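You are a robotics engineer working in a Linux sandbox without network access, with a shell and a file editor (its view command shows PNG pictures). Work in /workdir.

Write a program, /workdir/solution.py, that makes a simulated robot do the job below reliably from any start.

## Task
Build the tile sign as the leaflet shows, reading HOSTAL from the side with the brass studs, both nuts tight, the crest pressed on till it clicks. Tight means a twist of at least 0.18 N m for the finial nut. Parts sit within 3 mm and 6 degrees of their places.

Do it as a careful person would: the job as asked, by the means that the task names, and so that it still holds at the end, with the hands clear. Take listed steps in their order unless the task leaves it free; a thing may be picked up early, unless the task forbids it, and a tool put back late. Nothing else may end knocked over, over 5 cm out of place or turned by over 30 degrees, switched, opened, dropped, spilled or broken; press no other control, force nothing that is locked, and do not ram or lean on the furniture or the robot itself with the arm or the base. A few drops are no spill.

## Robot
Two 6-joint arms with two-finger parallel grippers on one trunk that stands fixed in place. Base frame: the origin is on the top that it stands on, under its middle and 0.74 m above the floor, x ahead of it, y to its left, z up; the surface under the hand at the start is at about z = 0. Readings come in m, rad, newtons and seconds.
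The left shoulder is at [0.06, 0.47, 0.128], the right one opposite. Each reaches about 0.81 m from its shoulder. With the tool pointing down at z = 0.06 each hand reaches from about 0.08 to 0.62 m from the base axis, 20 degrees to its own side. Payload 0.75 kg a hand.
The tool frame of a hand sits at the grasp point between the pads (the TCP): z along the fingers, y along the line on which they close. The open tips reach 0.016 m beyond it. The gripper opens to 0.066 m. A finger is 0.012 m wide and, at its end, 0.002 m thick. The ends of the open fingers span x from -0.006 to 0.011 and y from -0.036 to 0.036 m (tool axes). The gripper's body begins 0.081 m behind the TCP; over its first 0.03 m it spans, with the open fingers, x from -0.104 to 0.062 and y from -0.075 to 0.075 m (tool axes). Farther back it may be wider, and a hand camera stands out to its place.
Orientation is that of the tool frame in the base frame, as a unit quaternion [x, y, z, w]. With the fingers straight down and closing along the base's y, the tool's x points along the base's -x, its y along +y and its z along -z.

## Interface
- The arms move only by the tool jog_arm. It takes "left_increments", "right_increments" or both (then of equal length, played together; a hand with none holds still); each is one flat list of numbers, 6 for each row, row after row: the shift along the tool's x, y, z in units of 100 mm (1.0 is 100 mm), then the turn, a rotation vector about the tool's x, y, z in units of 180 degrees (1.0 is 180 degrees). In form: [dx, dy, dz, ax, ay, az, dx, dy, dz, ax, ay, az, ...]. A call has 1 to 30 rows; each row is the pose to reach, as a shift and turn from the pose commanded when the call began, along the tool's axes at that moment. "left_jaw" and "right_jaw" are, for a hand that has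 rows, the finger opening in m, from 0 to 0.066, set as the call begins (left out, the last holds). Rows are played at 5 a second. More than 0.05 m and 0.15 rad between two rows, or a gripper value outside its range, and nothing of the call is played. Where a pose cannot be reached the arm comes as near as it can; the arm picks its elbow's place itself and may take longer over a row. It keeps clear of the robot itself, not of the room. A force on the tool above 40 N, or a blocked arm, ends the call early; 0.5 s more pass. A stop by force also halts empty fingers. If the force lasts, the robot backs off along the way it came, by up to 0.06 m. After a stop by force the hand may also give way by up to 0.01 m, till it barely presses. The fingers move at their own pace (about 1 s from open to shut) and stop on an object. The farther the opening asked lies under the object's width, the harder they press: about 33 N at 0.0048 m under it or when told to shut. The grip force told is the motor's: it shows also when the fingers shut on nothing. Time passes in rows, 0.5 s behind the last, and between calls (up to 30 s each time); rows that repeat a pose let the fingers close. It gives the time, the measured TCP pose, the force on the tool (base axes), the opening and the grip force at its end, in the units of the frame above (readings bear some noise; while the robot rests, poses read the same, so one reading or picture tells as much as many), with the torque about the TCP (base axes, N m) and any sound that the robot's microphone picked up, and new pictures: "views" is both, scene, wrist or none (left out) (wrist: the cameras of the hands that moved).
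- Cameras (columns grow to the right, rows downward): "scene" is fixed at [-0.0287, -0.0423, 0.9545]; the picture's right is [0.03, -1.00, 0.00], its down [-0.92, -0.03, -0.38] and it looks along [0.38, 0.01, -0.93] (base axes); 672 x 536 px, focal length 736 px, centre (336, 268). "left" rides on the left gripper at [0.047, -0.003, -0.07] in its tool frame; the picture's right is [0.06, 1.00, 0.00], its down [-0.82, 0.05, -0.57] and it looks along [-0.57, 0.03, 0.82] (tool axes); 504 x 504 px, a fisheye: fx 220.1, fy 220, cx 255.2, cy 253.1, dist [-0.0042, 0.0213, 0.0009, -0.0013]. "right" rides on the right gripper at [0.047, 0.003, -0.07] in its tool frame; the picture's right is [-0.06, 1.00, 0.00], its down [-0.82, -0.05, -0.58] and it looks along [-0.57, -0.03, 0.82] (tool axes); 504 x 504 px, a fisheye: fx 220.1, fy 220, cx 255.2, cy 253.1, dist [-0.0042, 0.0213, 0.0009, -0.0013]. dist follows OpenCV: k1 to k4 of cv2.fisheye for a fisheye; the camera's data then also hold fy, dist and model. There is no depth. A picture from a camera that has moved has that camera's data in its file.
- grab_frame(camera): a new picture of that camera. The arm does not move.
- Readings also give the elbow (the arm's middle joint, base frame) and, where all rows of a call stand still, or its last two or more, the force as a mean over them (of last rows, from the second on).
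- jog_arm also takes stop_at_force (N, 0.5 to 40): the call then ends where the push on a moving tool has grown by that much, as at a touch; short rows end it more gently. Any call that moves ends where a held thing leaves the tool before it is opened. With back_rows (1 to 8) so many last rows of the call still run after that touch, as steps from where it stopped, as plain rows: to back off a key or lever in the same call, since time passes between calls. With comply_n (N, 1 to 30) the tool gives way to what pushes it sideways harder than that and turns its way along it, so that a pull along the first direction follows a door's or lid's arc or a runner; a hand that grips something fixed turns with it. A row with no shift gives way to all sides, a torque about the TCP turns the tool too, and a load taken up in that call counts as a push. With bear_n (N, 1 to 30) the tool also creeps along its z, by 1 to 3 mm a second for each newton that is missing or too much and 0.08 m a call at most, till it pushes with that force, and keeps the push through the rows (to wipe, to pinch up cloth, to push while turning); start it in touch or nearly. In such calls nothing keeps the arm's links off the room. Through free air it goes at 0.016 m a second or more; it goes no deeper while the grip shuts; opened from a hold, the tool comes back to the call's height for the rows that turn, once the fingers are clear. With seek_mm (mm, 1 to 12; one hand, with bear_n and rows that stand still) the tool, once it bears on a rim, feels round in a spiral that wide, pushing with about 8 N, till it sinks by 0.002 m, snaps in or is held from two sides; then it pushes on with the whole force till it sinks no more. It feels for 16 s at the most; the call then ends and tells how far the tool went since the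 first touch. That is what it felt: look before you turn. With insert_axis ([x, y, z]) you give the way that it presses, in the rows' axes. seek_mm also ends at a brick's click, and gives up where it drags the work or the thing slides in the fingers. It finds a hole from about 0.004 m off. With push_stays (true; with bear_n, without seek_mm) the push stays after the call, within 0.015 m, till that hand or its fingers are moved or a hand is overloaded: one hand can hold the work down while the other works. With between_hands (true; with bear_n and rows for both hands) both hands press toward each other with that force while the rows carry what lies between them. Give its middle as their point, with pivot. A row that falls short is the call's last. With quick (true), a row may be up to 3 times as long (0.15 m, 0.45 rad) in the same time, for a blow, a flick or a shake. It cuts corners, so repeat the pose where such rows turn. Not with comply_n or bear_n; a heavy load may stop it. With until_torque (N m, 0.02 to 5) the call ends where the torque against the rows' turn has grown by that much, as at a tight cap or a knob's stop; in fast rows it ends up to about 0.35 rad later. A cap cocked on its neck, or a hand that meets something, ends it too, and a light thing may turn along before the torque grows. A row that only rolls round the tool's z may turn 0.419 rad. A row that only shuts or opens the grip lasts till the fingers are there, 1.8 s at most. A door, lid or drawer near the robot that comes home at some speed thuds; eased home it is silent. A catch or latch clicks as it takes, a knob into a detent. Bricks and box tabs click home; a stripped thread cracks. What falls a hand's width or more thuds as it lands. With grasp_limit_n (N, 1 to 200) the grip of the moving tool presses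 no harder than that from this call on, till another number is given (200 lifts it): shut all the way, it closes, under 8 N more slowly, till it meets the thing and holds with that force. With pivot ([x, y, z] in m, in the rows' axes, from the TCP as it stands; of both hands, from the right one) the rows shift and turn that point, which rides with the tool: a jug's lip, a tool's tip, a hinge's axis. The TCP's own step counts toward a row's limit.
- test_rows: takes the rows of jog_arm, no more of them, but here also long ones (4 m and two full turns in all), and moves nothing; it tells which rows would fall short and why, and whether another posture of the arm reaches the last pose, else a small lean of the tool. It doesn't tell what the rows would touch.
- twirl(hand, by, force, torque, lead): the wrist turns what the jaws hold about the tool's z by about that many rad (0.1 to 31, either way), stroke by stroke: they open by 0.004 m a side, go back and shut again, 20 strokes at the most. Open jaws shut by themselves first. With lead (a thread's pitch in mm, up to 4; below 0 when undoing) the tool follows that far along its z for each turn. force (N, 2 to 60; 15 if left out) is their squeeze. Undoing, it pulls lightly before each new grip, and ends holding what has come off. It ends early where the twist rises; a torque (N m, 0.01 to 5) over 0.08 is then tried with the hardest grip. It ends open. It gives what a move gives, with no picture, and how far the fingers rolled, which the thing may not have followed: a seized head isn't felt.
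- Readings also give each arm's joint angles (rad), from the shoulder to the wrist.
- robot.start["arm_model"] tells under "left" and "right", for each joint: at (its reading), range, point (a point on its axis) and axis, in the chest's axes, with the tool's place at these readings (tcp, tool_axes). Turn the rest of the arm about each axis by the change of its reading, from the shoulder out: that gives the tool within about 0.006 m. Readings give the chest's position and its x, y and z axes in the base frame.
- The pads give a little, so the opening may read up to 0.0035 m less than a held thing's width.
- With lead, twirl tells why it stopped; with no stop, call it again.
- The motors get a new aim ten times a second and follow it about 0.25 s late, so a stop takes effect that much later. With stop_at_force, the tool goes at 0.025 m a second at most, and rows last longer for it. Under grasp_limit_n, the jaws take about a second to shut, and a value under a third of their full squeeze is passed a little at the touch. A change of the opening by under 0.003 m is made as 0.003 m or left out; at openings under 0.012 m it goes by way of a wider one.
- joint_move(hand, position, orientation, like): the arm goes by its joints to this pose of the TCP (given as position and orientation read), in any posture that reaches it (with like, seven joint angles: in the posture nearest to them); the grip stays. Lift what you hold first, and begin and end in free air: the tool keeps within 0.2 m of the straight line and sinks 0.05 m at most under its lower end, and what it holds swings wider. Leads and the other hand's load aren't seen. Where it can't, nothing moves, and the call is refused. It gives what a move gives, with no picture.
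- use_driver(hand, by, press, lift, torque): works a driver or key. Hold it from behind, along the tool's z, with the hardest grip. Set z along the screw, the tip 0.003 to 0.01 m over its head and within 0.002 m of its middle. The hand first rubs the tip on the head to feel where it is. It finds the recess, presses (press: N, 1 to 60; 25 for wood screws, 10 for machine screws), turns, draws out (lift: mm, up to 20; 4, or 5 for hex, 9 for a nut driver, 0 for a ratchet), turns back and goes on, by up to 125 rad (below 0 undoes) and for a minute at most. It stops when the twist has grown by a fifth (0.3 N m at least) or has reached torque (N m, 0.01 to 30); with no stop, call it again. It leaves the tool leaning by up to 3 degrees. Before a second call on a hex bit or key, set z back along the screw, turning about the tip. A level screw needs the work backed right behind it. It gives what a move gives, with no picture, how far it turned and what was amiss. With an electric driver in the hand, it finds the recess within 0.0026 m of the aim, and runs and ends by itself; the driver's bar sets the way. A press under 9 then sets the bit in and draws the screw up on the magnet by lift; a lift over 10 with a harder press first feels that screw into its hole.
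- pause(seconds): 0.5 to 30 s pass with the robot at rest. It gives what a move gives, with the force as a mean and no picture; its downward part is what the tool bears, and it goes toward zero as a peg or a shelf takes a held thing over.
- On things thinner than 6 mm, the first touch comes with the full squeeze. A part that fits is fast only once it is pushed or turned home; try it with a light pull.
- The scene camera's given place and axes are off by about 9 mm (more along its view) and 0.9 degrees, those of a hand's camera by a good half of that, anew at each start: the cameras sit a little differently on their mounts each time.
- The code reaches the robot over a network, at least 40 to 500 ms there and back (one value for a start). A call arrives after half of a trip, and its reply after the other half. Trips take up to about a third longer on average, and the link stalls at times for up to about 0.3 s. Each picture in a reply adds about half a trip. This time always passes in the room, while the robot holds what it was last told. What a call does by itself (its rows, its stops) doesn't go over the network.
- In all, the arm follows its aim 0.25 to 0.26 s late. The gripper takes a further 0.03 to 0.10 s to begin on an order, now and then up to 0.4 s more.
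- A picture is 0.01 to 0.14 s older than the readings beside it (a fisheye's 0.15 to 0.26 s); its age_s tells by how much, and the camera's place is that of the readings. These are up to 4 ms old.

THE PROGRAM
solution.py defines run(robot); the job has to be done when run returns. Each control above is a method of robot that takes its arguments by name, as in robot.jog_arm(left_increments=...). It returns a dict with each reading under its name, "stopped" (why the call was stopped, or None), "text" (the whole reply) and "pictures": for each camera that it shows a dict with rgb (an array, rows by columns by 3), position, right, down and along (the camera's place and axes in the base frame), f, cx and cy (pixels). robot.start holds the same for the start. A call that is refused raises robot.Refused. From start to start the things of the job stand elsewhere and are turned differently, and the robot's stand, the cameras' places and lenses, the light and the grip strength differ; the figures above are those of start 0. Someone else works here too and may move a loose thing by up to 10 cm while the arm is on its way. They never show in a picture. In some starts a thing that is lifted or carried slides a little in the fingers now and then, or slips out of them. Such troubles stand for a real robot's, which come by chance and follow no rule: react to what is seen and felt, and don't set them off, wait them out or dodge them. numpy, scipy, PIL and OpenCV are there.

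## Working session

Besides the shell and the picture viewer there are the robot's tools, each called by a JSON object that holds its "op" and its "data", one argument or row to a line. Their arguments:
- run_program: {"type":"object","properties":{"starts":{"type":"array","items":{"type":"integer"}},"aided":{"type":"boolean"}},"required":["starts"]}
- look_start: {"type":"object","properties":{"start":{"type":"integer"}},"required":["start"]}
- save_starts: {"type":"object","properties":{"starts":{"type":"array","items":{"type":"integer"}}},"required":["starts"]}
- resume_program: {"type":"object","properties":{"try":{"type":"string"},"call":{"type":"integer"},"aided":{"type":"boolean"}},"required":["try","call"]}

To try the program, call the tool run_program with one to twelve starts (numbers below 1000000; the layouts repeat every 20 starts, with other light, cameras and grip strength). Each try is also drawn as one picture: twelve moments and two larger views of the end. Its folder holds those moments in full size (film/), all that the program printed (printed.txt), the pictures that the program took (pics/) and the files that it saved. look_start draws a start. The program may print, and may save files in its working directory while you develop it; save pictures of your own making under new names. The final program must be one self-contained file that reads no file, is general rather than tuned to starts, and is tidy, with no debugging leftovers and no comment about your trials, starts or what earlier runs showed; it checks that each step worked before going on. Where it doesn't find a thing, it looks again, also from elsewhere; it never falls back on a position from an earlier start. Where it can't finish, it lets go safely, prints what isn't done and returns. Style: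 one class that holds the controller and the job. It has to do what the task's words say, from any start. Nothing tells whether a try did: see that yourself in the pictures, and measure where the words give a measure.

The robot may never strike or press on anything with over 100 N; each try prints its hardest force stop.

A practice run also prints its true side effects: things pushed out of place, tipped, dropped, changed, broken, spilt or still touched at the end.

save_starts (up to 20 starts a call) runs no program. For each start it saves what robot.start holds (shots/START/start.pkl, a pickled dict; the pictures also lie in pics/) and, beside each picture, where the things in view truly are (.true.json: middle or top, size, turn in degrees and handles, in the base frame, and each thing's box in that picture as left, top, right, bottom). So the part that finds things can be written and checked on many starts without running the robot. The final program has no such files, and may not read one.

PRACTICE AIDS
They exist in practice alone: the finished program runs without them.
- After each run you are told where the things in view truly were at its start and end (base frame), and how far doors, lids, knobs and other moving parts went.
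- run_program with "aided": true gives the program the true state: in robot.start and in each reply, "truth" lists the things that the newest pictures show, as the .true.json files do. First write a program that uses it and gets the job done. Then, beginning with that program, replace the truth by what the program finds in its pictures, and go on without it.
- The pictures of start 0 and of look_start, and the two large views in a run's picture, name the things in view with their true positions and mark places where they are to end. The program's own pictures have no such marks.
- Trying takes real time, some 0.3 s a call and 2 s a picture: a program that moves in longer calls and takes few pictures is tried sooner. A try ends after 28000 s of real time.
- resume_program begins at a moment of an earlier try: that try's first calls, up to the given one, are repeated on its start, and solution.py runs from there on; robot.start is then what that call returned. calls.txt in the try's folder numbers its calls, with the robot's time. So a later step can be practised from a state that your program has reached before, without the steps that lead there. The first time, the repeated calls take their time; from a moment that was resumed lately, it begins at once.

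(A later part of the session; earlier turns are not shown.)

{"op": "run_program", "data": {
  "starts": [27,38,22,23,25,28]
}}

```text
start 27: the program ran to its end; ended at 1371 s after 652 calls; force stops 0; side effects: none; picture: runs/028_start27/film.png
truly, at the start (base frame, m): sign stand middle [0.363, -0.035, 0.067], turned -91.0 degrees; blue letter tile middle [0.367, 0.305, 0.05], turned -91.0 degrees; yellow letter tile middle [0.41, -0.291, 0.05], turned -91.0 degrees; green letter tile middle [0.359, -0.375, 0.05], turned -91.0 degrees; orange letter tile middle [0.316, 0.22, 0.05], turned -91.0 degrees; red letter tile middle [0.416, 0.219, 0.05], turned -91.0 degrees; purple letter tile middle [0.31, -0.29, 0.05], turned -91.0 degrees; top bar middle [0.253, -0.034, 0.032], turned -91.0 degrees; finial nut middle [0.227, 0.237, 0.027], turned -49.0 degrees; finial nut middle [0.478, 0.052, 0.027], turned 67.0 degrees; flower crest middle [0.507, -0.29, 0.021], turned 101.0 degrees; beige work board middle [0.358, -0.035, 0.013], turned -91.0 degrees; tile sign leaflet middle [0.64, 0.0, 0.133], turned -90.0 degrees
truly, at the end (base frame, m): sign stand middle [0.363, -0.035, 0.067], turned -91.0 degrees; blue letter tile middle [0.365, 0.106, 0.066], turned -90.0 degrees; yellow letter tile middle [0.364, 0.05, 0.066], turned -89.0 degrees; green letter tile middle [0.363, -0.007, 0.066], turned -92.0 degrees; orange letter tile middle [0.363, -0.062, 0.066], turned -91.0 degrees; red letter tile middle [0.363, -0.119, 0.066], turned -91.0 degrees; purple letter tile middle [0.362, -0.174, 0.066], turned -91.0 degrees; top bar middle [0.364, -0.035, 0.114], turned 89.0 degrees; finial nut middle [0.365, 0.142, 0.125],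 turned -72.0 degrees; finial nut middle [0.361, -0.212, 0.125], turned 71.0 degrees; flower crest middle [0.364, -0.035, 0.145], turned 89.0 degrees; beige work board middle [0.358, -0.035, 0.013], turned -91.0 degrees
The sign is built.
calls 652 looks 156 real 842

start 38: the program ran to its end; ended at 1130 s after 693 calls; force stops 0; side effects: none; picture: runs/028_start38/film.png
truly, at the start (base frame, m): sign stand middle [0.346, -0.081, 0.067], turned -88.0 degrees; blue letter tile middle [0.333, 0.259, 0.05], turned -88.0 degrees; yellow letter tile middle [0.406, -0.334, 0.05], turned -88.0 degrees; green letter tile middle [0.36, -0.421, 0.05], turned -88.0 degrees; orange letter tile middle [0.286, 0.172, 0.05], turned -88.0 degrees; red letter tile middle [0.386, 0.176, 0.05], turned -88.0 degrees; purple letter tile middle [0.306, -0.338, 0.05], turned -88.0 degrees; top bar middle [0.236, -0.085, 0.032], turned -88.0 degrees; finial nut middle [0.458, 0.149, 0.027], turned 113.0 degrees; finial nut middle [0.345, -0.54, 0.011], turned 112.0 degrees; flower crest middle [0.445, 0.008, 0.022], turned 89.0 degrees; beige work board middle [0.341, -0.081, 0.013], turned -88.0 degrees; tile sign leaflet middle [0.641, -0.108, 0.133], turned -92.0 degrees
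truly, at the end (base frame, m): sign stand middle [0.346, -0.081, 0.067], turned -88.0 degrees; blue letter tile middle [0.34, 0.059, 0.066], turned -89.0 degrees; yellow letter tile middle [0.342, 0.002, 0.066], turned -89.0 degrees; green letter tile middle [0.345, -0.053, 0.066], turned -88.0 degrees; orange letter tile middle [0.346, -0.109, 0.066], turned -88.0 degrees; red letter tile middle [0.349, -0.165, 0.066], turned -88.0 degrees; purple letter tile middle [0.352, -0.222, 0.066], turned -88.0 degrees; top bar middle [0.345, -0.081, 0.114], turned -88.0 degrees; finial nut middle [0.339, 0.096, 0.125], turned 92.0 degrees; finial nut middle [0.353, -0.258, 0.125], turned 61.0 degrees; flower crest middle [0.345, -0.081, 0.145], turned 93.0 degrees; beige work board middle [0.341, -0.081, 0.013], turned -88.0 degrees
first nut: the fingers slid off the first nut
The sign is built.
calls 693 looks 152 real 719

start 22: the program ran to its end; ended at 921 s after 547 calls; force stops 0; side effects: none; picture: runs/028_start22/film.png
truly, at the start (base frame, m): sign stand middle [0.342, 0.027, 0.067], turned -93.0 degrees; blue letter tile middle [0.357, 0.366, 0.05], turned -93.0 degrees; yellow letter tile middle [0.381, -0.23, 0.05], turned -93.0 degrees; green letter tile middle [0.327, -0.313, 0.05], turned -93.0 degrees; orange letter tile middle [0.303, 0.284, 0.05], turned -93.0 degrees; red letter tile middle [0.403, 0.279, 0.05], turned -93.0 degrees; purple letter tile middle [0.281, -0.226, 0.05], turned -93.0 degrees; top bar middle [0.232, 0.032, 0.032], turned -93.0 degrees; finial nut middle [0.283, 0.209, 0.027], turned 3.0 degrees; finial nut middle [0.317, -0.256, 0.027], turned -60.0 degrees; flower crest middle [0.448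, -0.162, 0.022], turned 63.0 degrees; beige work board middle [0.337, 0.027, 0.013], turned -93.0 degrees; tile sign leaflet middle [0.644, 0.066, 0.133], turned -89.0 degrees
truly, at the end (base frame, m): sign stand middle [0.342, 0.027, 0.067], turned -93.0 degrees; blue letter tile middle [0.348, 0.166, 0.066], turned -93.0 degrees; yellow letter tile middle [0.346, 0.111, 0.066], turned -93.0 degrees; green letter tile middle [0.343, 0.055, 0.066], turned -91.0 degrees; orange letter tile middle [0.341, -0.002, 0.066], turned -92.0 degrees; red letter tile middle [0.338, -0.058, 0.066], turned -92.0 degrees; purple letter tile middle [0.336, -0.114, 0.066], turned -92.0 degrees; top bar middle [0.342, 0.028, 0.114], turned -93.0 degrees; finial nut middle [0.35, 0.204, 0.125], turned -24.0 degrees; finial nut middle [0.334, -0.15, 0.125], turned -140.0 degrees; flower crest middle [0.342, 0.028, 0.145], turned 87.0 degrees; beige work board middle [0.337, 0.027, 0.013], turned -93.0 degrees
The sign is built.
calls 547 looks 134 real 614

start 23: the program ran to its end; ended at 1133 s after 633 calls; force stops 0; side effects: none; picture: runs/028_start23/film.png
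truly, at the start (base frame, m): sign stand middle [0.365, -0.065, 0.067], turned -91.0 degrees; blue letter tile middle [0.373, 0.275, 0.05], turned -91.0 degrees; yellow letter tile middle [0.409, -0.321, 0.05], turned -91.0 degrees; green letter tile middle [0.357, -0.405, 0.05], turned -91.0 degrees; orange letter tile middle [0.321, 0.191, 0.05], turned -91.0 degrees; red letter tile middle [0.421, 0.189, 0.05], turned -91.0 degrees; purple letter tile middle [0.309, -0.318, 0.05], turned -91.0 degrees; top bar middle [0.255, -0.062, 0.032], turned -91.0 degrees; finial nut middle [0.284, 0.227, 0.027], turned -81.0 degrees; finial nut middle [0.495, -0.152, 0.027], turned -36.0 degrees; flower crest middle [0.446, 0.034, 0.022], turned -37.0 degrees; beige work board middle [0.36, -0.065, 0.013], turned -91.0 degrees; tile sign leaflet middle [0.64, -0.1, 0.133], turned -90.0 degrees
truly, at the end (base frame, m): sign stand middle [0.364, -0.065, 0.067], turned -91.0 degrees; blue letter tile middle [0.368, 0.075, 0.066], turned -91.0 degrees; yellow letter tile middle [0.367, 0.019, 0.066], turned -91.0 degrees; green letter tile middle [0.365, -0.037, 0.066], turned -91.0 degrees; orange letter tile middle [0.363, -0.093, 0.066], turned -92.0 degrees; red letter tile middle [0.362, -0.149, 0.066], turned -92.0 degrees; purple letter tile middle [0.36, -0.205, 0.066], turned -92.0 degrees; top bar middle [0.364, -0.065, 0.114], turned -92.0 degrees; finial nut middle [0.368, 0.112, 0.125], turned -110.0 degrees; finial nut middle [0.36, -0.242, 0.125], turned -67.0 degrees; flower crest middle [0.364, -0.065, 0.145], turned 88.0 degrees; beige work board middle [0.36, -0.065, 0.013], turned -91.0 degrees
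The sign is built.
calls 633 looks 147 real 715

start 25: the program ran to its end; ended at 1624 s after 901 calls; force stops 0; side effects: none; picture: runs/028_start25/film.png
truly, at the start (base frame, m): sign stand middle [0.329, 0.082, 0.067], turned -93.0 degrees; blue letter tile middle [0.349, 0.421, 0.05], turned -93.0 degrees; yellow letter tile middle [0.363, -0.176, 0.05], turned -93.0 degrees; green letter tile middle [0.308, -0.258, 0.05], turned -93.0 degrees; orange letter tile middle [0.294, 0.339, 0.05], turned -93.0 degrees; red letter tile middle [0.394, 0.333, 0.05], turned -93.0 degrees; purple letter tile middle [0.263, -0.17, 0.05], turned -93.0 degrees; top bar middle [0.219, 0.088, 0.032], turned -93.0 degrees; finial nut middle [0.473, 0.295, 0.027], turned -91.0 degrees; finial nut middle [0.413, -0.18, 0.027], turned -142.0 degrees; flower crest middle [0.406, 0.109, 0.022], turned -102.0 degrees; beige work board middle [0.324, 0.082, 0.013], turned -93.0 degrees; tile sign leaflet middle [0.636, 0.116, 0.133], turned -88.0 degrees
truly, at the end (base frame, m): sign stand middle [0.329, 0.082, 0.067], turned -94.0 degrees; blue letter tile middle [0.338, 0.222, 0.066], turned -93.0 degrees; yellow letter tile middle [0.335, 0.166, 0.066], turned -94.0 degrees; green letter tile middle [0.331, 0.11, 0.066], turned -94.0 degrees; orange letter tile middle [0.328, 0.054, 0.066], turned -94.0 degrees; red letter tile middle [0.324, -0.002, 0.066], turned -94.0 degrees; purple letter tile middle [0.321, -0.058, 0.066], turned -94.0 degrees; top bar middle [0.328, 0.083, 0.114], turned -94.0 degrees; finial nut middle [0.34, 0.259, 0.125], turned 160.0 degrees; finial nut middle [0.318, -0.095, 0.125], turned -143.0 degrees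; flower crest middle [0.328, 0.083, 0.145], turned 86.0 degrees; beige work board middle [0.324, 0.082, 0.013], turned -93.0 degrees
first nut: the fingers slid off the first nut
first nut: the fingers missed the first nut
first nut: the first nut is not where it was seen
crest: the crest would not go in
The sign is built.
calls 901 looks 220 real 1042

start 28: the program ran to its end; ended at 1191 s after 672 calls; force stops 0; side effects: none; picture: runs/028_start28/film.png
truly, at the start (base frame, m): sign stand middle [0.371, -0.1, 0.067], turned -90.0 degrees; blue letter tile middle [0.368, 0.24, 0.05], turned -90.0 degrees; yellow letter tile middle [0.423, -0.354, 0.05], turned -90.0 degrees; green letter tile middle [0.374, -0.44, 0.05], turned -90.0 degrees; orange letter tile middle [0.319, 0.155, 0.05], turned -90.0 degrees; red letter tile middle [0.419, 0.156, 0.05], turned -90.0 degrees; purple letter tile middle [0.323, -0.355, 0.05], turned -90.0 degrees; top bar middle [0.261, -0.101, 0.032], turned -90.0 degrees; finial nut middle [0.247, 0.225, 0.027], turned 9.0 degrees; finial nut middle [0.268, -0.406, 0.027], turned -119.0 degrees; flower crest middle [0.495, -0.186, 0.022], turned 100.0 degrees; beige work board middle [0.366, -0.1, 0.013], turned -90.0 degrees; tile sign leaflet middle [0.645, 0.033, 0.133], turned -89.0 degrees
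truly, at the end (base frame, m): sign stand middle [0.371, -0.1, 0.067], turned -90.0 degrees; blue letter tile middle [0.37, 0.041, 0.066], turned -89.0 degrees; yellow letter tile middle [0.37, -0.017, 0.066], turned -90.0 degrees; green letter tile middle [0.371, -0.071, 0.066], turned -90.0 degrees; orange letter tile middle [0.372, -0.127, 0.066], turned -90.0 degrees; red letter tile middle [0.372, -0.183, 0.066], turned -90.0 degrees; purple letter tile middle [0.371, -0.24, 0.066], turned -90.0 degrees; top bar middle [0.371, -0.1, 0.114], turned -90.0 degrees; finial nut middle [0.37, 0.077, 0.125], turned -25.0 degrees; finial nut middle [0.372, -0.277, 0.125], turned -136.0 degrees; flower crest middle [0.371, -0.1, 0.145], turned 91.0 degrees; beige work board middle [0.366, -0.1, 0.013], turned -90.0 degrees
The sign is built.
calls 672 looks 145 real 765
```

```bash
cd /workdir; ls; wc -l src/*.py; cat mk.sh; cat harness.py
```

```text
ba.py
ba0.pkl
ba2.py
brief.sh
cams0.pkl
cams14.pkl
cfg.json
devlib.py
ed.py
eng.py
geo.py
harness.py
log.txt
mk.sh
off.py
p_cal.py
p_crest1.py
p_crest2.py
p_fric.py
p_nut1.py
p_nut2.py
p_nut3.py
paints.pkl
pics
probe1.py
runs
shapes.py
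sheet.py
shots
show.sh
solution.py
src
src_v1
src_v2
start0
stats.py
t1.py
t10.py
t11.py
t12.py
t13.py
t14.py
t15.py
t16.py
t17.py
t18.py
t19.py
t2.py
t20.py
t21.py
t22.py
t23.py
t24.py
t25.py
t26.py
t27.py
t3.py
t4.py
t5.py
t6.py
t7.py
t8.py
t9.py
tight.py
v
zoom.py
  150 src/a_geo.py
  270 src/b_shapes.py
   52 src/c_grasps.py
  504 src/d_see.py
  263 src/e_move.py
  405 src/f_job.py
 1644 total
#!/bin/bash
# usage: mk.sh '{"stop":"O","save":1}'  |  mk.sh final
cd /workdir
cat src/a_geo.py src/b_shapes.py src/c_grasps.py src/d_see.py src/e_move.py src/f_job.py > solution.py
if [ "$1" != final ]; then cat harness.py >> solution.py; echo "${1:-{\}}" > cfg.json; fi
python -c "import ast;ast.parse(open('solution.py').read())"


# ======================================================================== development harness
import pickle, sys, time, json, glob, os, traceback
exec(open('/workdir/devlib.py').read())
np.set_printoptions(suppress=True, precision=1, linewidth=200)
CFG = json.load(open('/workdir/cfg.json'))
_log = open('log.txt', 'w')
def log(*w): print(*w, file=_log, flush=True)

def print(*w, **k):
    import builtins
    if 'file' not in k: builtins.print('!!', *w, file=_log, flush=True)
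    builtins.print(*w, **k)
cv2.setNumThreads(1)
import ctypes
    for _f in ('scipy_openblas_set_num_threads64_', 'scipy_openblas_set_num_threads', 'openblas_set_num_threads64_', 'openblas_set_num_threads'):
        try: getattr(ctypes.CDLL(_l), _f)(1)
        except AttributeError: pass

class Counting:
    def __init__(self, robot, n=0):
        self._r, self.n, self.start, self.Refused, self.clock = robot, n, robot.start, robot.Refused, 0
    def __getattr__(self, name):
        def call(**kw):
            self.n += 1
            try: r = getattr(self._r, name)(**kw)
            except self.Refused as e:
                log('   REFUSED', name, e); raise
            self.clock = r.get('clock', self.clock); self.last = r
            keys = {k: v for k, v in r.items() if not k.startswith(('left_', 'right_', 'chest', 'pictures', 'text', 'clock', 'taken', 'truth', 'left joints', 'right joints', 'stopped ', 'stops so')) and v}
            if keys: log(f'   #{self.n} **', name, keys)
            return r
        return call

class Dev(SignBuilder):
    shots = 0
    def note(self, *w): log('      find', *w)
    def judge(self, E):
        if self.E is None: self.E = E
        SignBuilder.judge(E)
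        if len(E.owners) == 1 and E.owners[0] is not self.board: log(f'      refit {E.owners[0].support:.2f}/{E.owners[0].samples}')
    def rel(self, thing):
        if self.stand.pose is None or thing.pose is None: return ''
        d = difference(inverse(self.frame(self.stand)) @ self.frame(thing), pose())
        return f'{thing.name}@{d[:3] / MM}{d[3:] / DEG}'
    def look(self, arm):
        self.E = None
        view = super().look(arm); self.shots += 1
        held = [a.holding for a in self.arms if a.holding]
        log(f'   #{self.robot.n} look{self.shots} {arm.name[0]}', ' '.join(f'{t.name[:5]}:{t.support*100:.0f}/{t.samples}' for t in self.known() if t.samples > 15 and t is not self.leaflet and (t.support < .6 or t in held or t is self.stand or t is getattr(self, 'focus', None))), *map(self.rel, held or [t for t in [getattr(self, 'focus', None)] if t and t.parent is self.stand]))
        os.makedirs('looks', exist_ok=True)
        if self.E is not None: cv2.imwrite(f'looks/{self.shots:03d}.jpg', draw(view, self.E)[:760], [1, 85])
        self.E = None
        return view
    def reach(self, arm, tool, *a, **k):
        before = self.frame(arm); reply = super().reach(arm, tool, *a, **k)
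        d = difference(self.frame(arm), tool); p = np.array([0, 0, .06, 1])
        if not self.quiet: log(f'   #{self.robot.n} reach {arm.name[0]} by{(tool - before)[:3, 3] / MM} err{d[:3] / MM}{d[3:] / DEG} F{np.array(reply[arm.name + "_wrist_force"])}')
        return reply
    quiet = False
    def creep(self, arm, tool, points, *a, **k):
        self.quiet = True
        try: reply = super().creep(arm, tool, points, *a, **k)
        finally: self.quiet = False
        log(f'   #{self.robot.n} creep {arm.name[0]} to{self.miss(arm, tool, points).ravel() / MM} {difference(self.frame(arm), tool)[3:] / DEG} F{np.array(reply[arm.name + "_wrist_force"])}')
        return reply
    def travel(self, arm, goal):
        reply = super().travel(arm, goal)
        log(f'   #{self.robot.n} travel {arm.name[0]} to{self.frame(arm)[:3, 3] / MM} q{np.round(goal / DEG)} droop{arm.droop * 1000}')
        return reply
    def roll(self, arm, angle, **k):
        reply = super().roll(arm, angle, **k)
        log(f'   #{self.robot.n} roll {arm.name[0]} {angle:.2f} -> {arm.joints[5]:.3f} T{reply[arm.name + "_wrist_torque"][2]}')
        return reply
    def set_jaws(self, arm, opening, *a):
        reply = super().set_jaws(arm, opening, *a)
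        log(f'   #{self.robot.n} jaws {arm.name[0]} {opening / MM:.1f} -> {arm.opening / MM:.1f} {reply[arm.name + "_grip_force"]}N')
        return reply
    def plan(self, thing, *a):
        P = super().plan(thing, *a); self.focus = thing
        log('  plan', thing.name, ' '.join(f"{h.arm.name[0]}:{h.kind}:{np.degrees(np.arccos(np.clip(-(h.frame@h.grasp.pose)[2,2],-1,1))):.0f}" for h in P))
        return P
    def stage(self, name, step):
        if name in self.passed: return
        state = {k: v for k, v in vars(self).items() if k not in ('robot', 'E')}; state['views'] = []
        if CFG.get('save') and name not in ('survey', 'board'): pickle.dump((self.robot.n, state), open(f'ck_{name.replace(" ", "_")}.pkl', 'wb'))
        if name == CFG.get('stop'): raise KeyboardInterrupt
        log(f'== {name} at call {self.robot.n} clock {self.robot.clock} real {time.time() - self.t0:.0f}')
        result = step(); self.passed.append(name)
        return result

def run(robot):
    if CFG.get('resume'):
        n, state = pickle.load(open('/workdir/runs/' + CFG['resume'], 'rb'))
        b = Dev.__new__(Dev); vars(b).update(state); b.robot = Counting(robot, n)
        fresh = Dev(Counting(Record(start=state['start0'], Refused=None)))
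        for t, f in zip(b.things, fresh.things): t.grasps, t.shape, t.rests, t.brought = f.grasps, f.shape, f.rests, getattr(t, 'brought', False)
        if 'board' not in b.passed: b.passed.append('board')
    else:
        b = Dev(Counting(robot)); b.passed = []; b.start0 = robot.start
    b.t0 = time.time()
    try: exec(open('/workdir/' + CFG['probe']).read(), {**globals(), 'b': b}) if CFG.get('probe') else b.build()
    except KeyboardInterrupt: pass
    except Exception: log(traceback.format_exc()); print(traceback.format_exc()[-300:])
    log('end', *[b.rel(t) for t in b.things[3:]])
    print('calls', b.robot.n, 'looks', b.shots, 'real', round(time.time() - b.t0))
```

```bash
cd /workdir; cat src/a_geo.py src/b_shapes.py
```

```text
"""Builds the HOSTAL tile sign with two arms, guided by the hand cameras.

Every part is modelled as a few convex solids. Parts are found by their colours, and a Kalman
filter then fits their edges in each picture, learning the arms' joint errors as it goes. A
search over grasps picks the way to each part's place: directly, by way of the board, or from
hand to hand. Shapes are written in millimetres; everything else is in metres and radians.
"""
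import contextlib
import functools
import heapq
import itertools
from types import SimpleNamespace as Record

import cv2
import numpy as np
from scipy.spatial import ConvexHull
from scipy.spatial.transform import Rotation

X, Y, Z = np.eye(3)
MM, DEG = 0.001, np.pi / 180
TIGHT = 0.335    # N m, as read at the wrist with its friction; a nut needs 0.18
STROKE = 2.75   # the last joint's angle at either end of a stroke on a nut
TOUR = ((0.22, 0.11, 0.22, 0), (0.3, 0.11, 0.2, 35), (0.42, 0.25, 0.21, 10), (0.24, 0.3, 0.19, 40))


# ---------------------------------------------------------------------------------- geometry

def unit(vectors):
    return vectors / np.maximum(np.linalg.norm(vectors, axis=-1, keepdims=True), 1e-12)


def pose(position=(0, 0, 0), rotation=np.eye(3)):
    """One 4 x 4 pose, or a stack of them."""
    position = np.asarray(position, float)
    result = np.zeros(np.broadcast_shapes(position.shape[:-1], rotation.shape[:-2]) + (4, 4))
    result[..., :3, :3], result[..., :3, 3], result[..., 3, 3] = rotation, position, 1
    return result


def turn(axis, angle=1.0):
    vectors = np.asarray(angle)[..., None] * axis
    matrices = Rotation.from_rotvec(vectors.reshape(-1, 3)).as_matrix()
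    return pose(rotation=matrices.reshape(vectors.shape[:-1] + (3, 3)))


def inverse(frame):
    back = np.swapaxes(frame[..., :3, :3], -1, -2)
    return pose(-(back @ frame[..., :3, 3:])[..., 0], back)


def apply(frame, points):
    return points @ np.swapaxes(frame[..., :3, :3], -1, -2) + (
        frame[:3, 3] if frame.ndim == 2 else frame[..., None, :3, 3])


def nudge(frame, step):
    """Shifts a frame by step[:3] and turns it about its own origin by step[3:]."""
    return pose(frame[..., :3, 3] + step[..., :3], (turn(step[..., 3:]) @ frame)[..., :3, :3])


def difference(frame, start):
    """The step that nudges start onto frame."""
    rotation = frame[..., :3, :3] @ np.swapaxes(start[..., :3, :3], -1, -2)
    return np.concatenate([frame[..., :3, 3] - start[..., :3, 3],
                           Rotation.from_matrix(rotation).as_rotvec()], -1)


def tool_pose(position, along, across):
    """The tool frame with the fingers along one direction, closing nearly along another."""
    along = unit(np.asarray(along, float))
    side = unit(np.cross(across, along))
    return pose(position, np.column_stack([side, np.cross(along, side), along]))


def project(lens, points):
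    """Fisheye pixels of points given in the camera's frame."""
    radius = np.maximum(np.hypot(points[..., 0], points[..., 1]), 1e-9)
    angle = np.arctan2(radius, points[..., 2])
    scale = angle * distortion(lens, angle) / radius
    return points[..., :2] * scale[..., None] * lens.focus + lens.centre


def sight_lines(lens, pixels):
    """Unit directions, in the camera's frame, of fisheye pixels."""
    flat = (pixels - lens.centre) / lens.focus
    angle = radius = np.maximum(np.linalg.norm(flat, axis=-1, keepdims=True), 1e-9)
    for _ in range(5):
        angle = radius / distortion(lens, angle)
    return np.concatenate([flat * np.sin(angle) / radius, np.cos(angle)], -1)


def distortion(lens, angle):
    square = np.minimum(angle * angle, 2.2)
    k1, k2, k3, k4 = lens.terms
    return 1 + square * (k1 + square * (k2 + square * (k3 + square * k4)))


# -------------------------------------------------------------------------------------- arms

CHAIN = ((Z, (0, 0, 0)), (Y, (0.05955, 0, 0.3)), (Y, (0, 0, 0.3)),
         (Z, (0, 0, 0)), (Y, (0, 0, 0)), (Z, (0, 0, 0.1998)))
LOWEST = np.array([-2.4, -1.6, 0.46, -2.75, 0.3, -2.92])
HIGHEST = np.array([2.4, 1.17, 2.85, 2.75, 2.1, 2.92])
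FRICTION = np.array([5, 11.5, 6, 1.5, 1.5, 4.5]) / 1000   # how far each joint trails its command
STIFFNESS = np.array([100, 220, 215, 70, 85, 22])         # N m for each radian beyond that


def read_pose(reply, hand):
    return pose(reply[hand + '_position'], Rotation.from_quat(reply[hand + '_orientation']).as_matrix())


def links(shoulder, joints):
    """The frames from the shoulder to the tool; frame i lies on the axis of joint i."""
    frames = [pose(shoulder)]
    for (axis, reach), angle in zip(CHAIN, np.moveaxis(joints, -1, 0)):
        frames.append(frames[-1] @ turn(axis, angle) @ pose(reach))
    return frames


def joints_for(shoulder, tool):
    """Elbow-up joint angles for tool poses; out of reach gives a straight arm."""
    (ahead, _, up), fore, hand = CHAIN[1][1], CHAIN[2][1][2], CHAIN[5][1][2]
    upper, crook = np.hypot(ahead, up), np.arctan2(ahead, up)
    x, y, z = np.moveaxis(tool[..., :3, 3] - hand * tool[..., :3, 2] - shoulder, -1, 0)
    span, lean, heading = np.sqrt(x * x + y * y + z * z), np.arctan2(np.hypot(x, y), z), np.arctan2(y, x)
    first = lean - np.arccos(np.clip((upper**2 + span**2 - fore**2) / (2 * upper * span), -1, 1))
    second = lean + np.arccos(np.clip((fore**2 + span**2 - upper**2) / (2 * fore * span), -1, 1))
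    rest = inverse(turn(Z, heading) @ turn(Y, second)) @ tool
    return np.stack([heading, first - crook, second - first + crook,
                     np.arctan2(rest[..., 1, 2], rest[..., 0, 2]),
                     np.arccos(np.clip(rest[..., 2, 2], -1, 1)),
                     np.arctan2(rest[..., 2, 1], -rest[..., 2, 0])], -1)


def evenly(shoulder, path, pace):
    """Postures along a path, so spaced that the tool goes `pace` at most from one to the next."""
    tools = links(shoulder, path)[-1]
    steps = np.linalg.norm(difference(tools[1:], tools[:-1]).reshape(-1, 2, 3), axis=2)
    marks = np.r_[0, np.cumsum((steps * (1, 0.3)).max(1) + 1e-9)]
    wanted = np.linspace(0, marks[-1], int(marks[-1] / pace) + 2)
    return np.column_stack([np.interp(wanted, marks, angles) for angles in path.T])


def strain(joints):
    """How awkward a posture is; infinite beyond the joints' working range."""
    room = np.minimum(joints - LOWEST, HIGHEST - joints)
    cost = (np.maximum(1 - room / 0.35, 0) ** 2).sum(-1) + 0.03 * (joints[..., 3::2] ** 2).sum(-1)
    return np.where(room.min(-1) > 0, cost, np.inf)


# ------------------------------------------------------------------------------------ shapes

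PAINTS = dict(
    unknown=(0, 0, 0), room=(150, 180, 180), table=(182, 135, 86), board=(200, 192, 160),
    wood=(192, 158, 104), paper=(250, 248, 230), iron=(70, 66, 58), sheen=(105, 102, 93),
    hole=(35, 33, 28), steel=(205, 205, 195), brass=(180, 143, 42), cobalt=(75, 95, 170),
    glaze=(232, 228, 210), clay=(165, 120, 82), cream=(235, 222, 190), H=(75, 88, 160),
    O=(245, 212, 70), S=(85, 160, 75), T=(235, 138, 62), A=(205, 72, 55), L=(155, 105, 165))
GLARE = np.array([195, 189, 174])
MATT = ('table', 'board', 'wood', 'clay')
PAINT = {name: index for index, name in enumerate(PAINTS)}
COLOURS = np.array(list(PAINTS.values()), np.float32)

WORD = 'HOSTAL'
BOARD_TOP = 12 * MM
HOLDERS = ((5, 340), (55, -255), (5, -340), (-45, 255), (55, 255), (-45, -255))
PITCH, RAIL_TOP, POST_TOP, END_TOP, STUD_TOP, STUD_OUT = 56, 15, 73, 92, 109, 177
BAR_THICK, TENON_TOP, STEM_END = 6, 19, 41.8


def solid(corners, paint, faces=(), outlined=True):
    """A convex solid with samples of its edges and its skin; faces are (normal, other paint)."""
    corners = np.array(corners, float) * MM
    hull = ConvexHull(corners)
    planes, face = np.unique(hull.equations.round(7), axis=0, return_inverse=True)
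    face = face.ravel()
    paints = np.full(len(planes), PAINT[paint])
    for normal, other in faces:
        paints[planes[:, :3] @ normal > 0.99] = PAINT[other]
    edges = []
    for one, corner in np.ndindex(hull.neighbors.shape):
        sides = face[[one, hull.neighbors[one, corner]]]
        if sides[0] < sides[1]:
            start, end = corners[np.delete(hull.simplices[one], corner)]
            count = min(int(np.linalg.norm(end - start) / 0.0025) + 1, 110)
            edges += [(start + (end - start) * (k + 0.5) / count, unit(end - start), *planes[sides, :3])
                      for k in range(count)]
    triangles = corners[hull.simplices]
    areas = np.linalg.norm(np.cross(*(triangles[:, 1:] - triangles[:, :1]).swapaxes(0, 1)), axis=1) / 2
    count = int(np.clip(hull.area / 3e-5, 60, 700))
    chosen = np.searchsorted(np.cumsum(areas) / areas.sum(), (np.arange(count) + 0.5) / count)
    mix = np.random.default_rng(0).dirichlet(np.ones(3), count)
    skin = np.column_stack([np.einsum('nk,nkc->nc', mix, triangles[chosen]), planes[face[chosen], :3],
                            np.full(count, hull.area / count), paints[face[chosen]]])
    centre = (corners.min(0) + corners.max(0)) / 2
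    return Record(corners=corners, planes=planes, paints=paints, edges=np.array(edges), skin=skin,
                  centre=centre, radius=np.linalg.norm(corners - centre, axis=1).max(),
                  outlined=outlined and paint != 'unknown')


def box(x, y, z, paint, **options):
    return solid(list(itertools.product(x, y, z)), paint, **options)


def iron(x, y, z, **options):
    return box(x, y, z, 'iron', faces=[(Z, 'sheen')], **options)


def lathe(profile, paint, at=(0, 0, 0), axis=2, sides=24, **options):
    """A round solid from (radius, height) pairs."""
    angles = np.arange(sides) * 2 * np.pi / sides
    grow = 2 / (1 + np.cos(np.pi / sides))
    corners = [(grow * radius * np.cos(angle), grow * radius * np.sin(angle), height)
               for radius, height in profile for angle in angles]
    return solid(np.roll(corners, axis + 1, axis=1) + at, paint, **options)


def ball(radius, paint, at, sides=12):
    angles = np.linspace(0, np.pi, sides // 2 + 1)
    return lathe(list(zip(radius * np.sin(angles), radius * np.cos(angles))), paint, at, sides=sides)


def shape(*solids):
    """Solids joined into one rigid shape."""
    sizes = [len(each.planes) for each in solids]
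    body = Record(solids=solids, planes=np.vstack([each.planes for each in solids]),
                  starts=np.cumsum([0] + sizes[:-1]),
                  centres=np.array([each.centre for each in solids]),
                  radii=np.array([each.radius for each in solids]),
                  corners=np.vstack([each.corners for each in solids]),
                  edges=np.vstack([each.edges[:None if each.outlined else 0] for each in solids]))
    skin = np.vstack([each.skin for each in solids])
    body.skin = skin[distance(body, skin[:, :3] + 2e-5 * skin[:, 3:6]) > 0]
    points = np.vstack([body.corners] + [each.edges[:, 0] for each in solids] + [body.skin[:, :3]])
    body.points = points[np.unique(points // (4 * MM), axis=0, return_index=True)[1]]
    return body


def distance(body, points):
    """How far points lie outside a shape, a little less than true near its corners."""
    heights = points @ body.planes[:, :3].T + body.planes[:, 3]
    return np.maximum.reduceat(heights, body.starts, axis=1).min(1)


def gap(body, frame, points):
    """The least distance from a shape to points, counted up to 5 cm."""
    local = apply(inverse(frame), points)
    near = ((local > body.corners.min(0) - 0.05) & (local < body.corners.max(0) + 0.05)).all(1)
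    return distance(body, local[near]).min(initial=0.05) if near.any() else 0.05


def board_shape():
    holders = [box((x - 8.7, x + 8.7), (y - 29.6, y + 29.6), (12, 25.3), 'wood') for x, y in HOLDERS]
    rests = [box((-128, -82), (y - 5, y + 5), (12, 22), 'wood') for y in (-110, 110)]
    body = shape(box((-165, 165), (-420, 420), (0, 12), 'clay', faces=[(Z, 'board')]), *holders, *rests)
    body.points = body.points[body.points[:, 2] > BOARD_TOP + MM]
    return body


def leaflet_shape():
    corners = [(x, y, z) for x, z in ((-96, 0), (46, 265), (96, 0)) for y in (-210, 210)]
    return shape(solid(corners, 'paper'))


def stand_shape():
    """The brass studs are on the -x side, and the word runs toward -y."""
    solids = [iron((-34.8, 34.8), (-191.8, 191.8), (0, 6.8)), iron((-7.4, 7.4), (-183.8, 183.8), (6.8, RAIL_TOP))]
    flanges = ((-7.4, -5.3), (5.3, 7.4))
    for y in PITCH * np.arange(-2, 3):
        solids += [iron(x, (y - 6, y + 6), (RAIL_TOP, POST_TOP)) for x in flanges]
        solids.append(iron((-5.3, 5.3), (y - 2.4, y + 2.4), (RAIL_TOP, 66), outlined=False))
    for end in (-1, 1):
        solids += [iron(x, (end * 162, end * 175), (RAIL_TOP, END_TOP)) for x in flanges]
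        solids += [iron((-7.4, 7.4), (end * 175, end * 183.8), (RAIL_TOP, END_TOP)),
                   iron((-5.3, 5.3), (end * 165.6, end * 175), (RAIL_TOP, 84), outlined=False),
                   lathe(((2.8, END_TOP), (2.8, STUD_TOP)), 'steel', (0, end * STUD_OUT, 0), sides=12)]
    return shape(*solids, *[ball(3, 'brass', (-25, y, 6.8), sides=8) for y in (-140, 0, 140)])


def bar_shape():
    holes = [lathe(((3.8, 5), (3.8, BAR_THICK + 0.05)), 'hole', (0, y, 0), sides=16)
             for y in (-STUD_OUT, STUD_OUT)]
    return shape(iron((-10, 10), (-190, 190), (0, BAR_THICK)),
                 iron((-2.5, 2.5), (-5, 5), (BAR_THICK, TENON_TOP)), *holes)


def tile_shape(letter):
    """The letter is on the -x face, inside a border of the tile's own colour."""
    return shape(box((-4, 4), (-24.9, 24.9), (0, 75), 'glaze', faces=[(X, 'clay')]),
                 box((-4.03, -3), (-24.3, 24.3), (0.7, 74.3), letter),
                 box((-4.06, -3), (-18, 18), (7, 68), 'cream'))


def nut_shape():
    return shape(lathe(((13, 0), (13, 13)), 'brass'),
                 lathe(((6, 13), (6, 17)), 'brass', sides=12, outlined=False),
                 ball(7.2, 'brass', (0, 0, 23), sides=16))


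def crest_shape():
    """Both faces show the flower; the origin is the middle of the disc."""
    rim = ((25.3, -6.45), (27, -3.3), (27.6, 0), (27, 3.3), (25.3, 6.45))
    rings = ((24.5, 'cobalt'), (21.6, 'glaze'), (19, 'cobalt'), (9.3, 'T'))
    return shape(lathe(rim, 'cobalt', axis=0, sides=32, faces=[(X, 'glaze'), (-X, 'glaze')]),
                 lathe(((11.5, -STEM_END), (11.5, -23.5)), 'cobalt'),
                 *[lathe(((radius, -6.48 - 0.03 * layer), (radius, 6.48 + 0.03 * layer)), paint, axis=0, sides=40,
                         outlined=radius > 20) for layer, (radius, paint) in enumerate(rings)])


def robot_shape(shoulders):
    """The arms' feet and the camera pole between them."""
    solids = [lathe(((60, 0), (60, 900)), 'unknown', sides=8)]
    for x, y, z in np.array(shoulders) / MM:
        solids += [lathe(((120, 0), (120, 14)), 'unknown', (x, y, 0), sides=8),
                   lathe(((75, 0), (75, z - 40)), 'unknown', (x, y, 0), sides=8)]
    return shape(*solids)


@functools.lru_cache(maxsize=None)
def hand_shape(opening_mm):
    """The gripper's body, and its fingers if an opening is given."""
    solids = [box((-40, 42), (-78, 78), (-112, -78), 'unknown'),
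              box((40, 66), (-12, 12), (-110, -65), 'unknown'),
              box((-106, -40), (-25, 25), (-152, -98), 'unknown'),
              box((-40, 42), (-40, 40), (-235, -112), 'unknown')]
    tip, knuckle, root = (-2.5, 8.5, 2, 16), (-21, 20, 24, -34), (-32, 32, 26, -55)
    for side in (-1, 1) if opening_mm is not None else ():
        for sections in ((tip, knuckle), (knuckle, root, (-32, 32, 26, -80))):
            solids.append(solid([(x, side * (opening_mm / 2 + y), z) for back, front, thick, z in sections
                                 for x in (back, front) for y in (0, thick)], 'unknown'))
    return shape(*solids)


LIMB = shape(box((-35, 35), (-35, 35), (-330, 0), 'unknown'))

# The fingers' outline in the hand's own camera: ends (x, y from the inner face, z) and span used.
FINGER_OUTLINE = (((17.6, 24.1, -34.1), (7.8, 2, 15.2), np.linspace(0.25, 0.96, 30)),
                  ((8.1, 0, 15.95), (-2.1, 0, 15.95), np.linspace(0.15, 0.85, 10)),
                  ((-2.1, 0, 15.95), (-28.1, 7.25, -55.1), np.linspace(0.04, 0.85, 40)))


# ---------------------------------------------------------------------------------- pictures

def cast(scene, eye, directions):
    """Depth, paint and shaded colour of what each ray meets among (shape, pose) pairs."""
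    depth = eye[2] / np.maximum(-directions[:, 2], 1e-3)
    ground = eye[:2] + depth[:, None] * directions[:, :2]
    on_table = (np.abs(ground - (0.3, 0)) < (0.42, 0.6)).all(1)
    paint = np.where(on_table, PAINT['table'], PAINT['room'])
    upward = np.ones(len(directions))
    for body, frame in scene:
        origin, local = apply(inverse(frame), eye), directions @ frame[:3, :3]
        toward = body.centres - origin
        near = (toward @ local.T) ** 2 > ((toward ** 2).sum(1) - body.radii ** 2)[:, None]
        for each, passing in zip(body.solids, near):
            rays = np.flatnonzero(passing)
            if len(rays):
                slope = local[rays] @ each.planes[:, :3].T + 1e-12
                crossing = -(each.planes[:, :3] @ origin + each.planes[:, 3]) / slope
                entering = np.where(slope < 0, crossing, -np.inf)
                entry, face = entering.max(1), entering.argmax(1)
                hit = (entry > 0) & (entry < np.where(slope > 0, crossing, np.inf).min(1)) & (entry < depth[rays])
                rays, face = rays[hit], face[hit]
                depth[rays], paint[rays] = entry[hit], each.paints[face]
                upward[rays] = each.planes[face, :3] @ frame[2, :3]
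    return depth, paint, shaded(paint, upward)


def shaded(paint, upward):
    return COLOURS[paint] * (0.78 + 0.22 * np.clip(upward, -0.5, 1))[..., None]


def sample(image, pixels):
    """Reads an image between its pixels; outside it reads zero."""
    grid = pixels.reshape(len(pixels), -1, 2).astype(np.float32)
    return cv2.remap(image, grid, None, cv2.INTER_LINEAR).reshape(pixels.shape[:-1] + image.shape[2:])


def tint(colour):
    """Colour coordinates in which hue counts for more than brightness."""
    red, green, blue = np.moveaxis(np.asarray(colour, np.float32), -1, 0)
    total = red + green + blue + 20
    return np.stack([(red - green) / total, (green - blue) / total, 0.08 * np.log(total)], -1)


def misfits(image):
    """For each paint, how far each pixel's colour lies from it, glare on glossy paints allowed for."""
    tints, layers = tint(image), []
    for name, colour in zip(PAINTS, COLOURS):
        shades = [(1 - share) * 0.9 * colour + share * GLARE for share in ((0, 0.15) if name in MATT else (0, 0.25, 0.5))]
        layers.append(np.min([cv2.transform((tints - tint(shade)) ** 2, np.ones((1, 3))) for shade in shades], axis=0))
    return np.sqrt(layers).astype(np.float16)


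def search_edges(image, free, edges, reach):
    """Looks across each expected edge for its step in colour; what a shadow could also make counts for less.

    Gives the offsets, which were found, and where a step of any colour lies right on the edge.
    """
    span = np.ceil(reach.max()) + 1.5
    offsets = np.arange(-span, span + 0.1, 0.5)
    lines = edges.pixels[:, None] + offsets[:, None] * edges.normals[:, None]
    along = edges.normals[:, None, ::-1] * (1, -1)
    colours = sum(sample(image, lines + side * along) for side in (-1, 0, 1)) / 3
    filters = unit(edges.steps - 0.75 * (edges.steps * edges.hues).sum(1, keepdims=True) * edges.hues)
    strength = (edges.steps * filters).sum(1)
    level = np.einsum('nsc,nc->ns', colours, filters / strength[:, None])
    rise = (level[:, 4:] - level[:, :-4] + 0.5 * (level[:, 3:-1] - level[:, 1:-3])) / 1.3
    before, here, after, offsets = rise[:, :-2], rise[:, 1:-1], rise[:, 2:], offsets[3:-3]
    peaks = (here >= before) & (here > after) & (np.abs(offsets) <= reach[:, None])
    peaks &= sample(free, lines[:, 3:-3]) > 0.99
    merit = np.where(peaks, np.minimum(here, 1) * np.exp(-0.5 * (offsets / reach[:, None]) ** 2), -1)
    best = np.arange(len(merit)), merit.argmax(1)
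    bend = np.minimum(before[best] - 2 * here[best] + after[best], -1e-6)
    found = (merit[best] > 0) & (here[best] > 0.2) & (here[best] * strength > 6)
    contrast = np.linalg.norm(colours[:, 5:-1] - colours[:, 1:-5], axis=2) * (np.abs(offsets) < 2.8)
    visible = (contrast.max(1) > 20) & (np.abs(offsets[contrast.argmax(1)]) < 1.3)
    return np.where(found, offsets[best[1]] + 0.25 * (before[best] - after[best]) / bend, 0), found, visible
```

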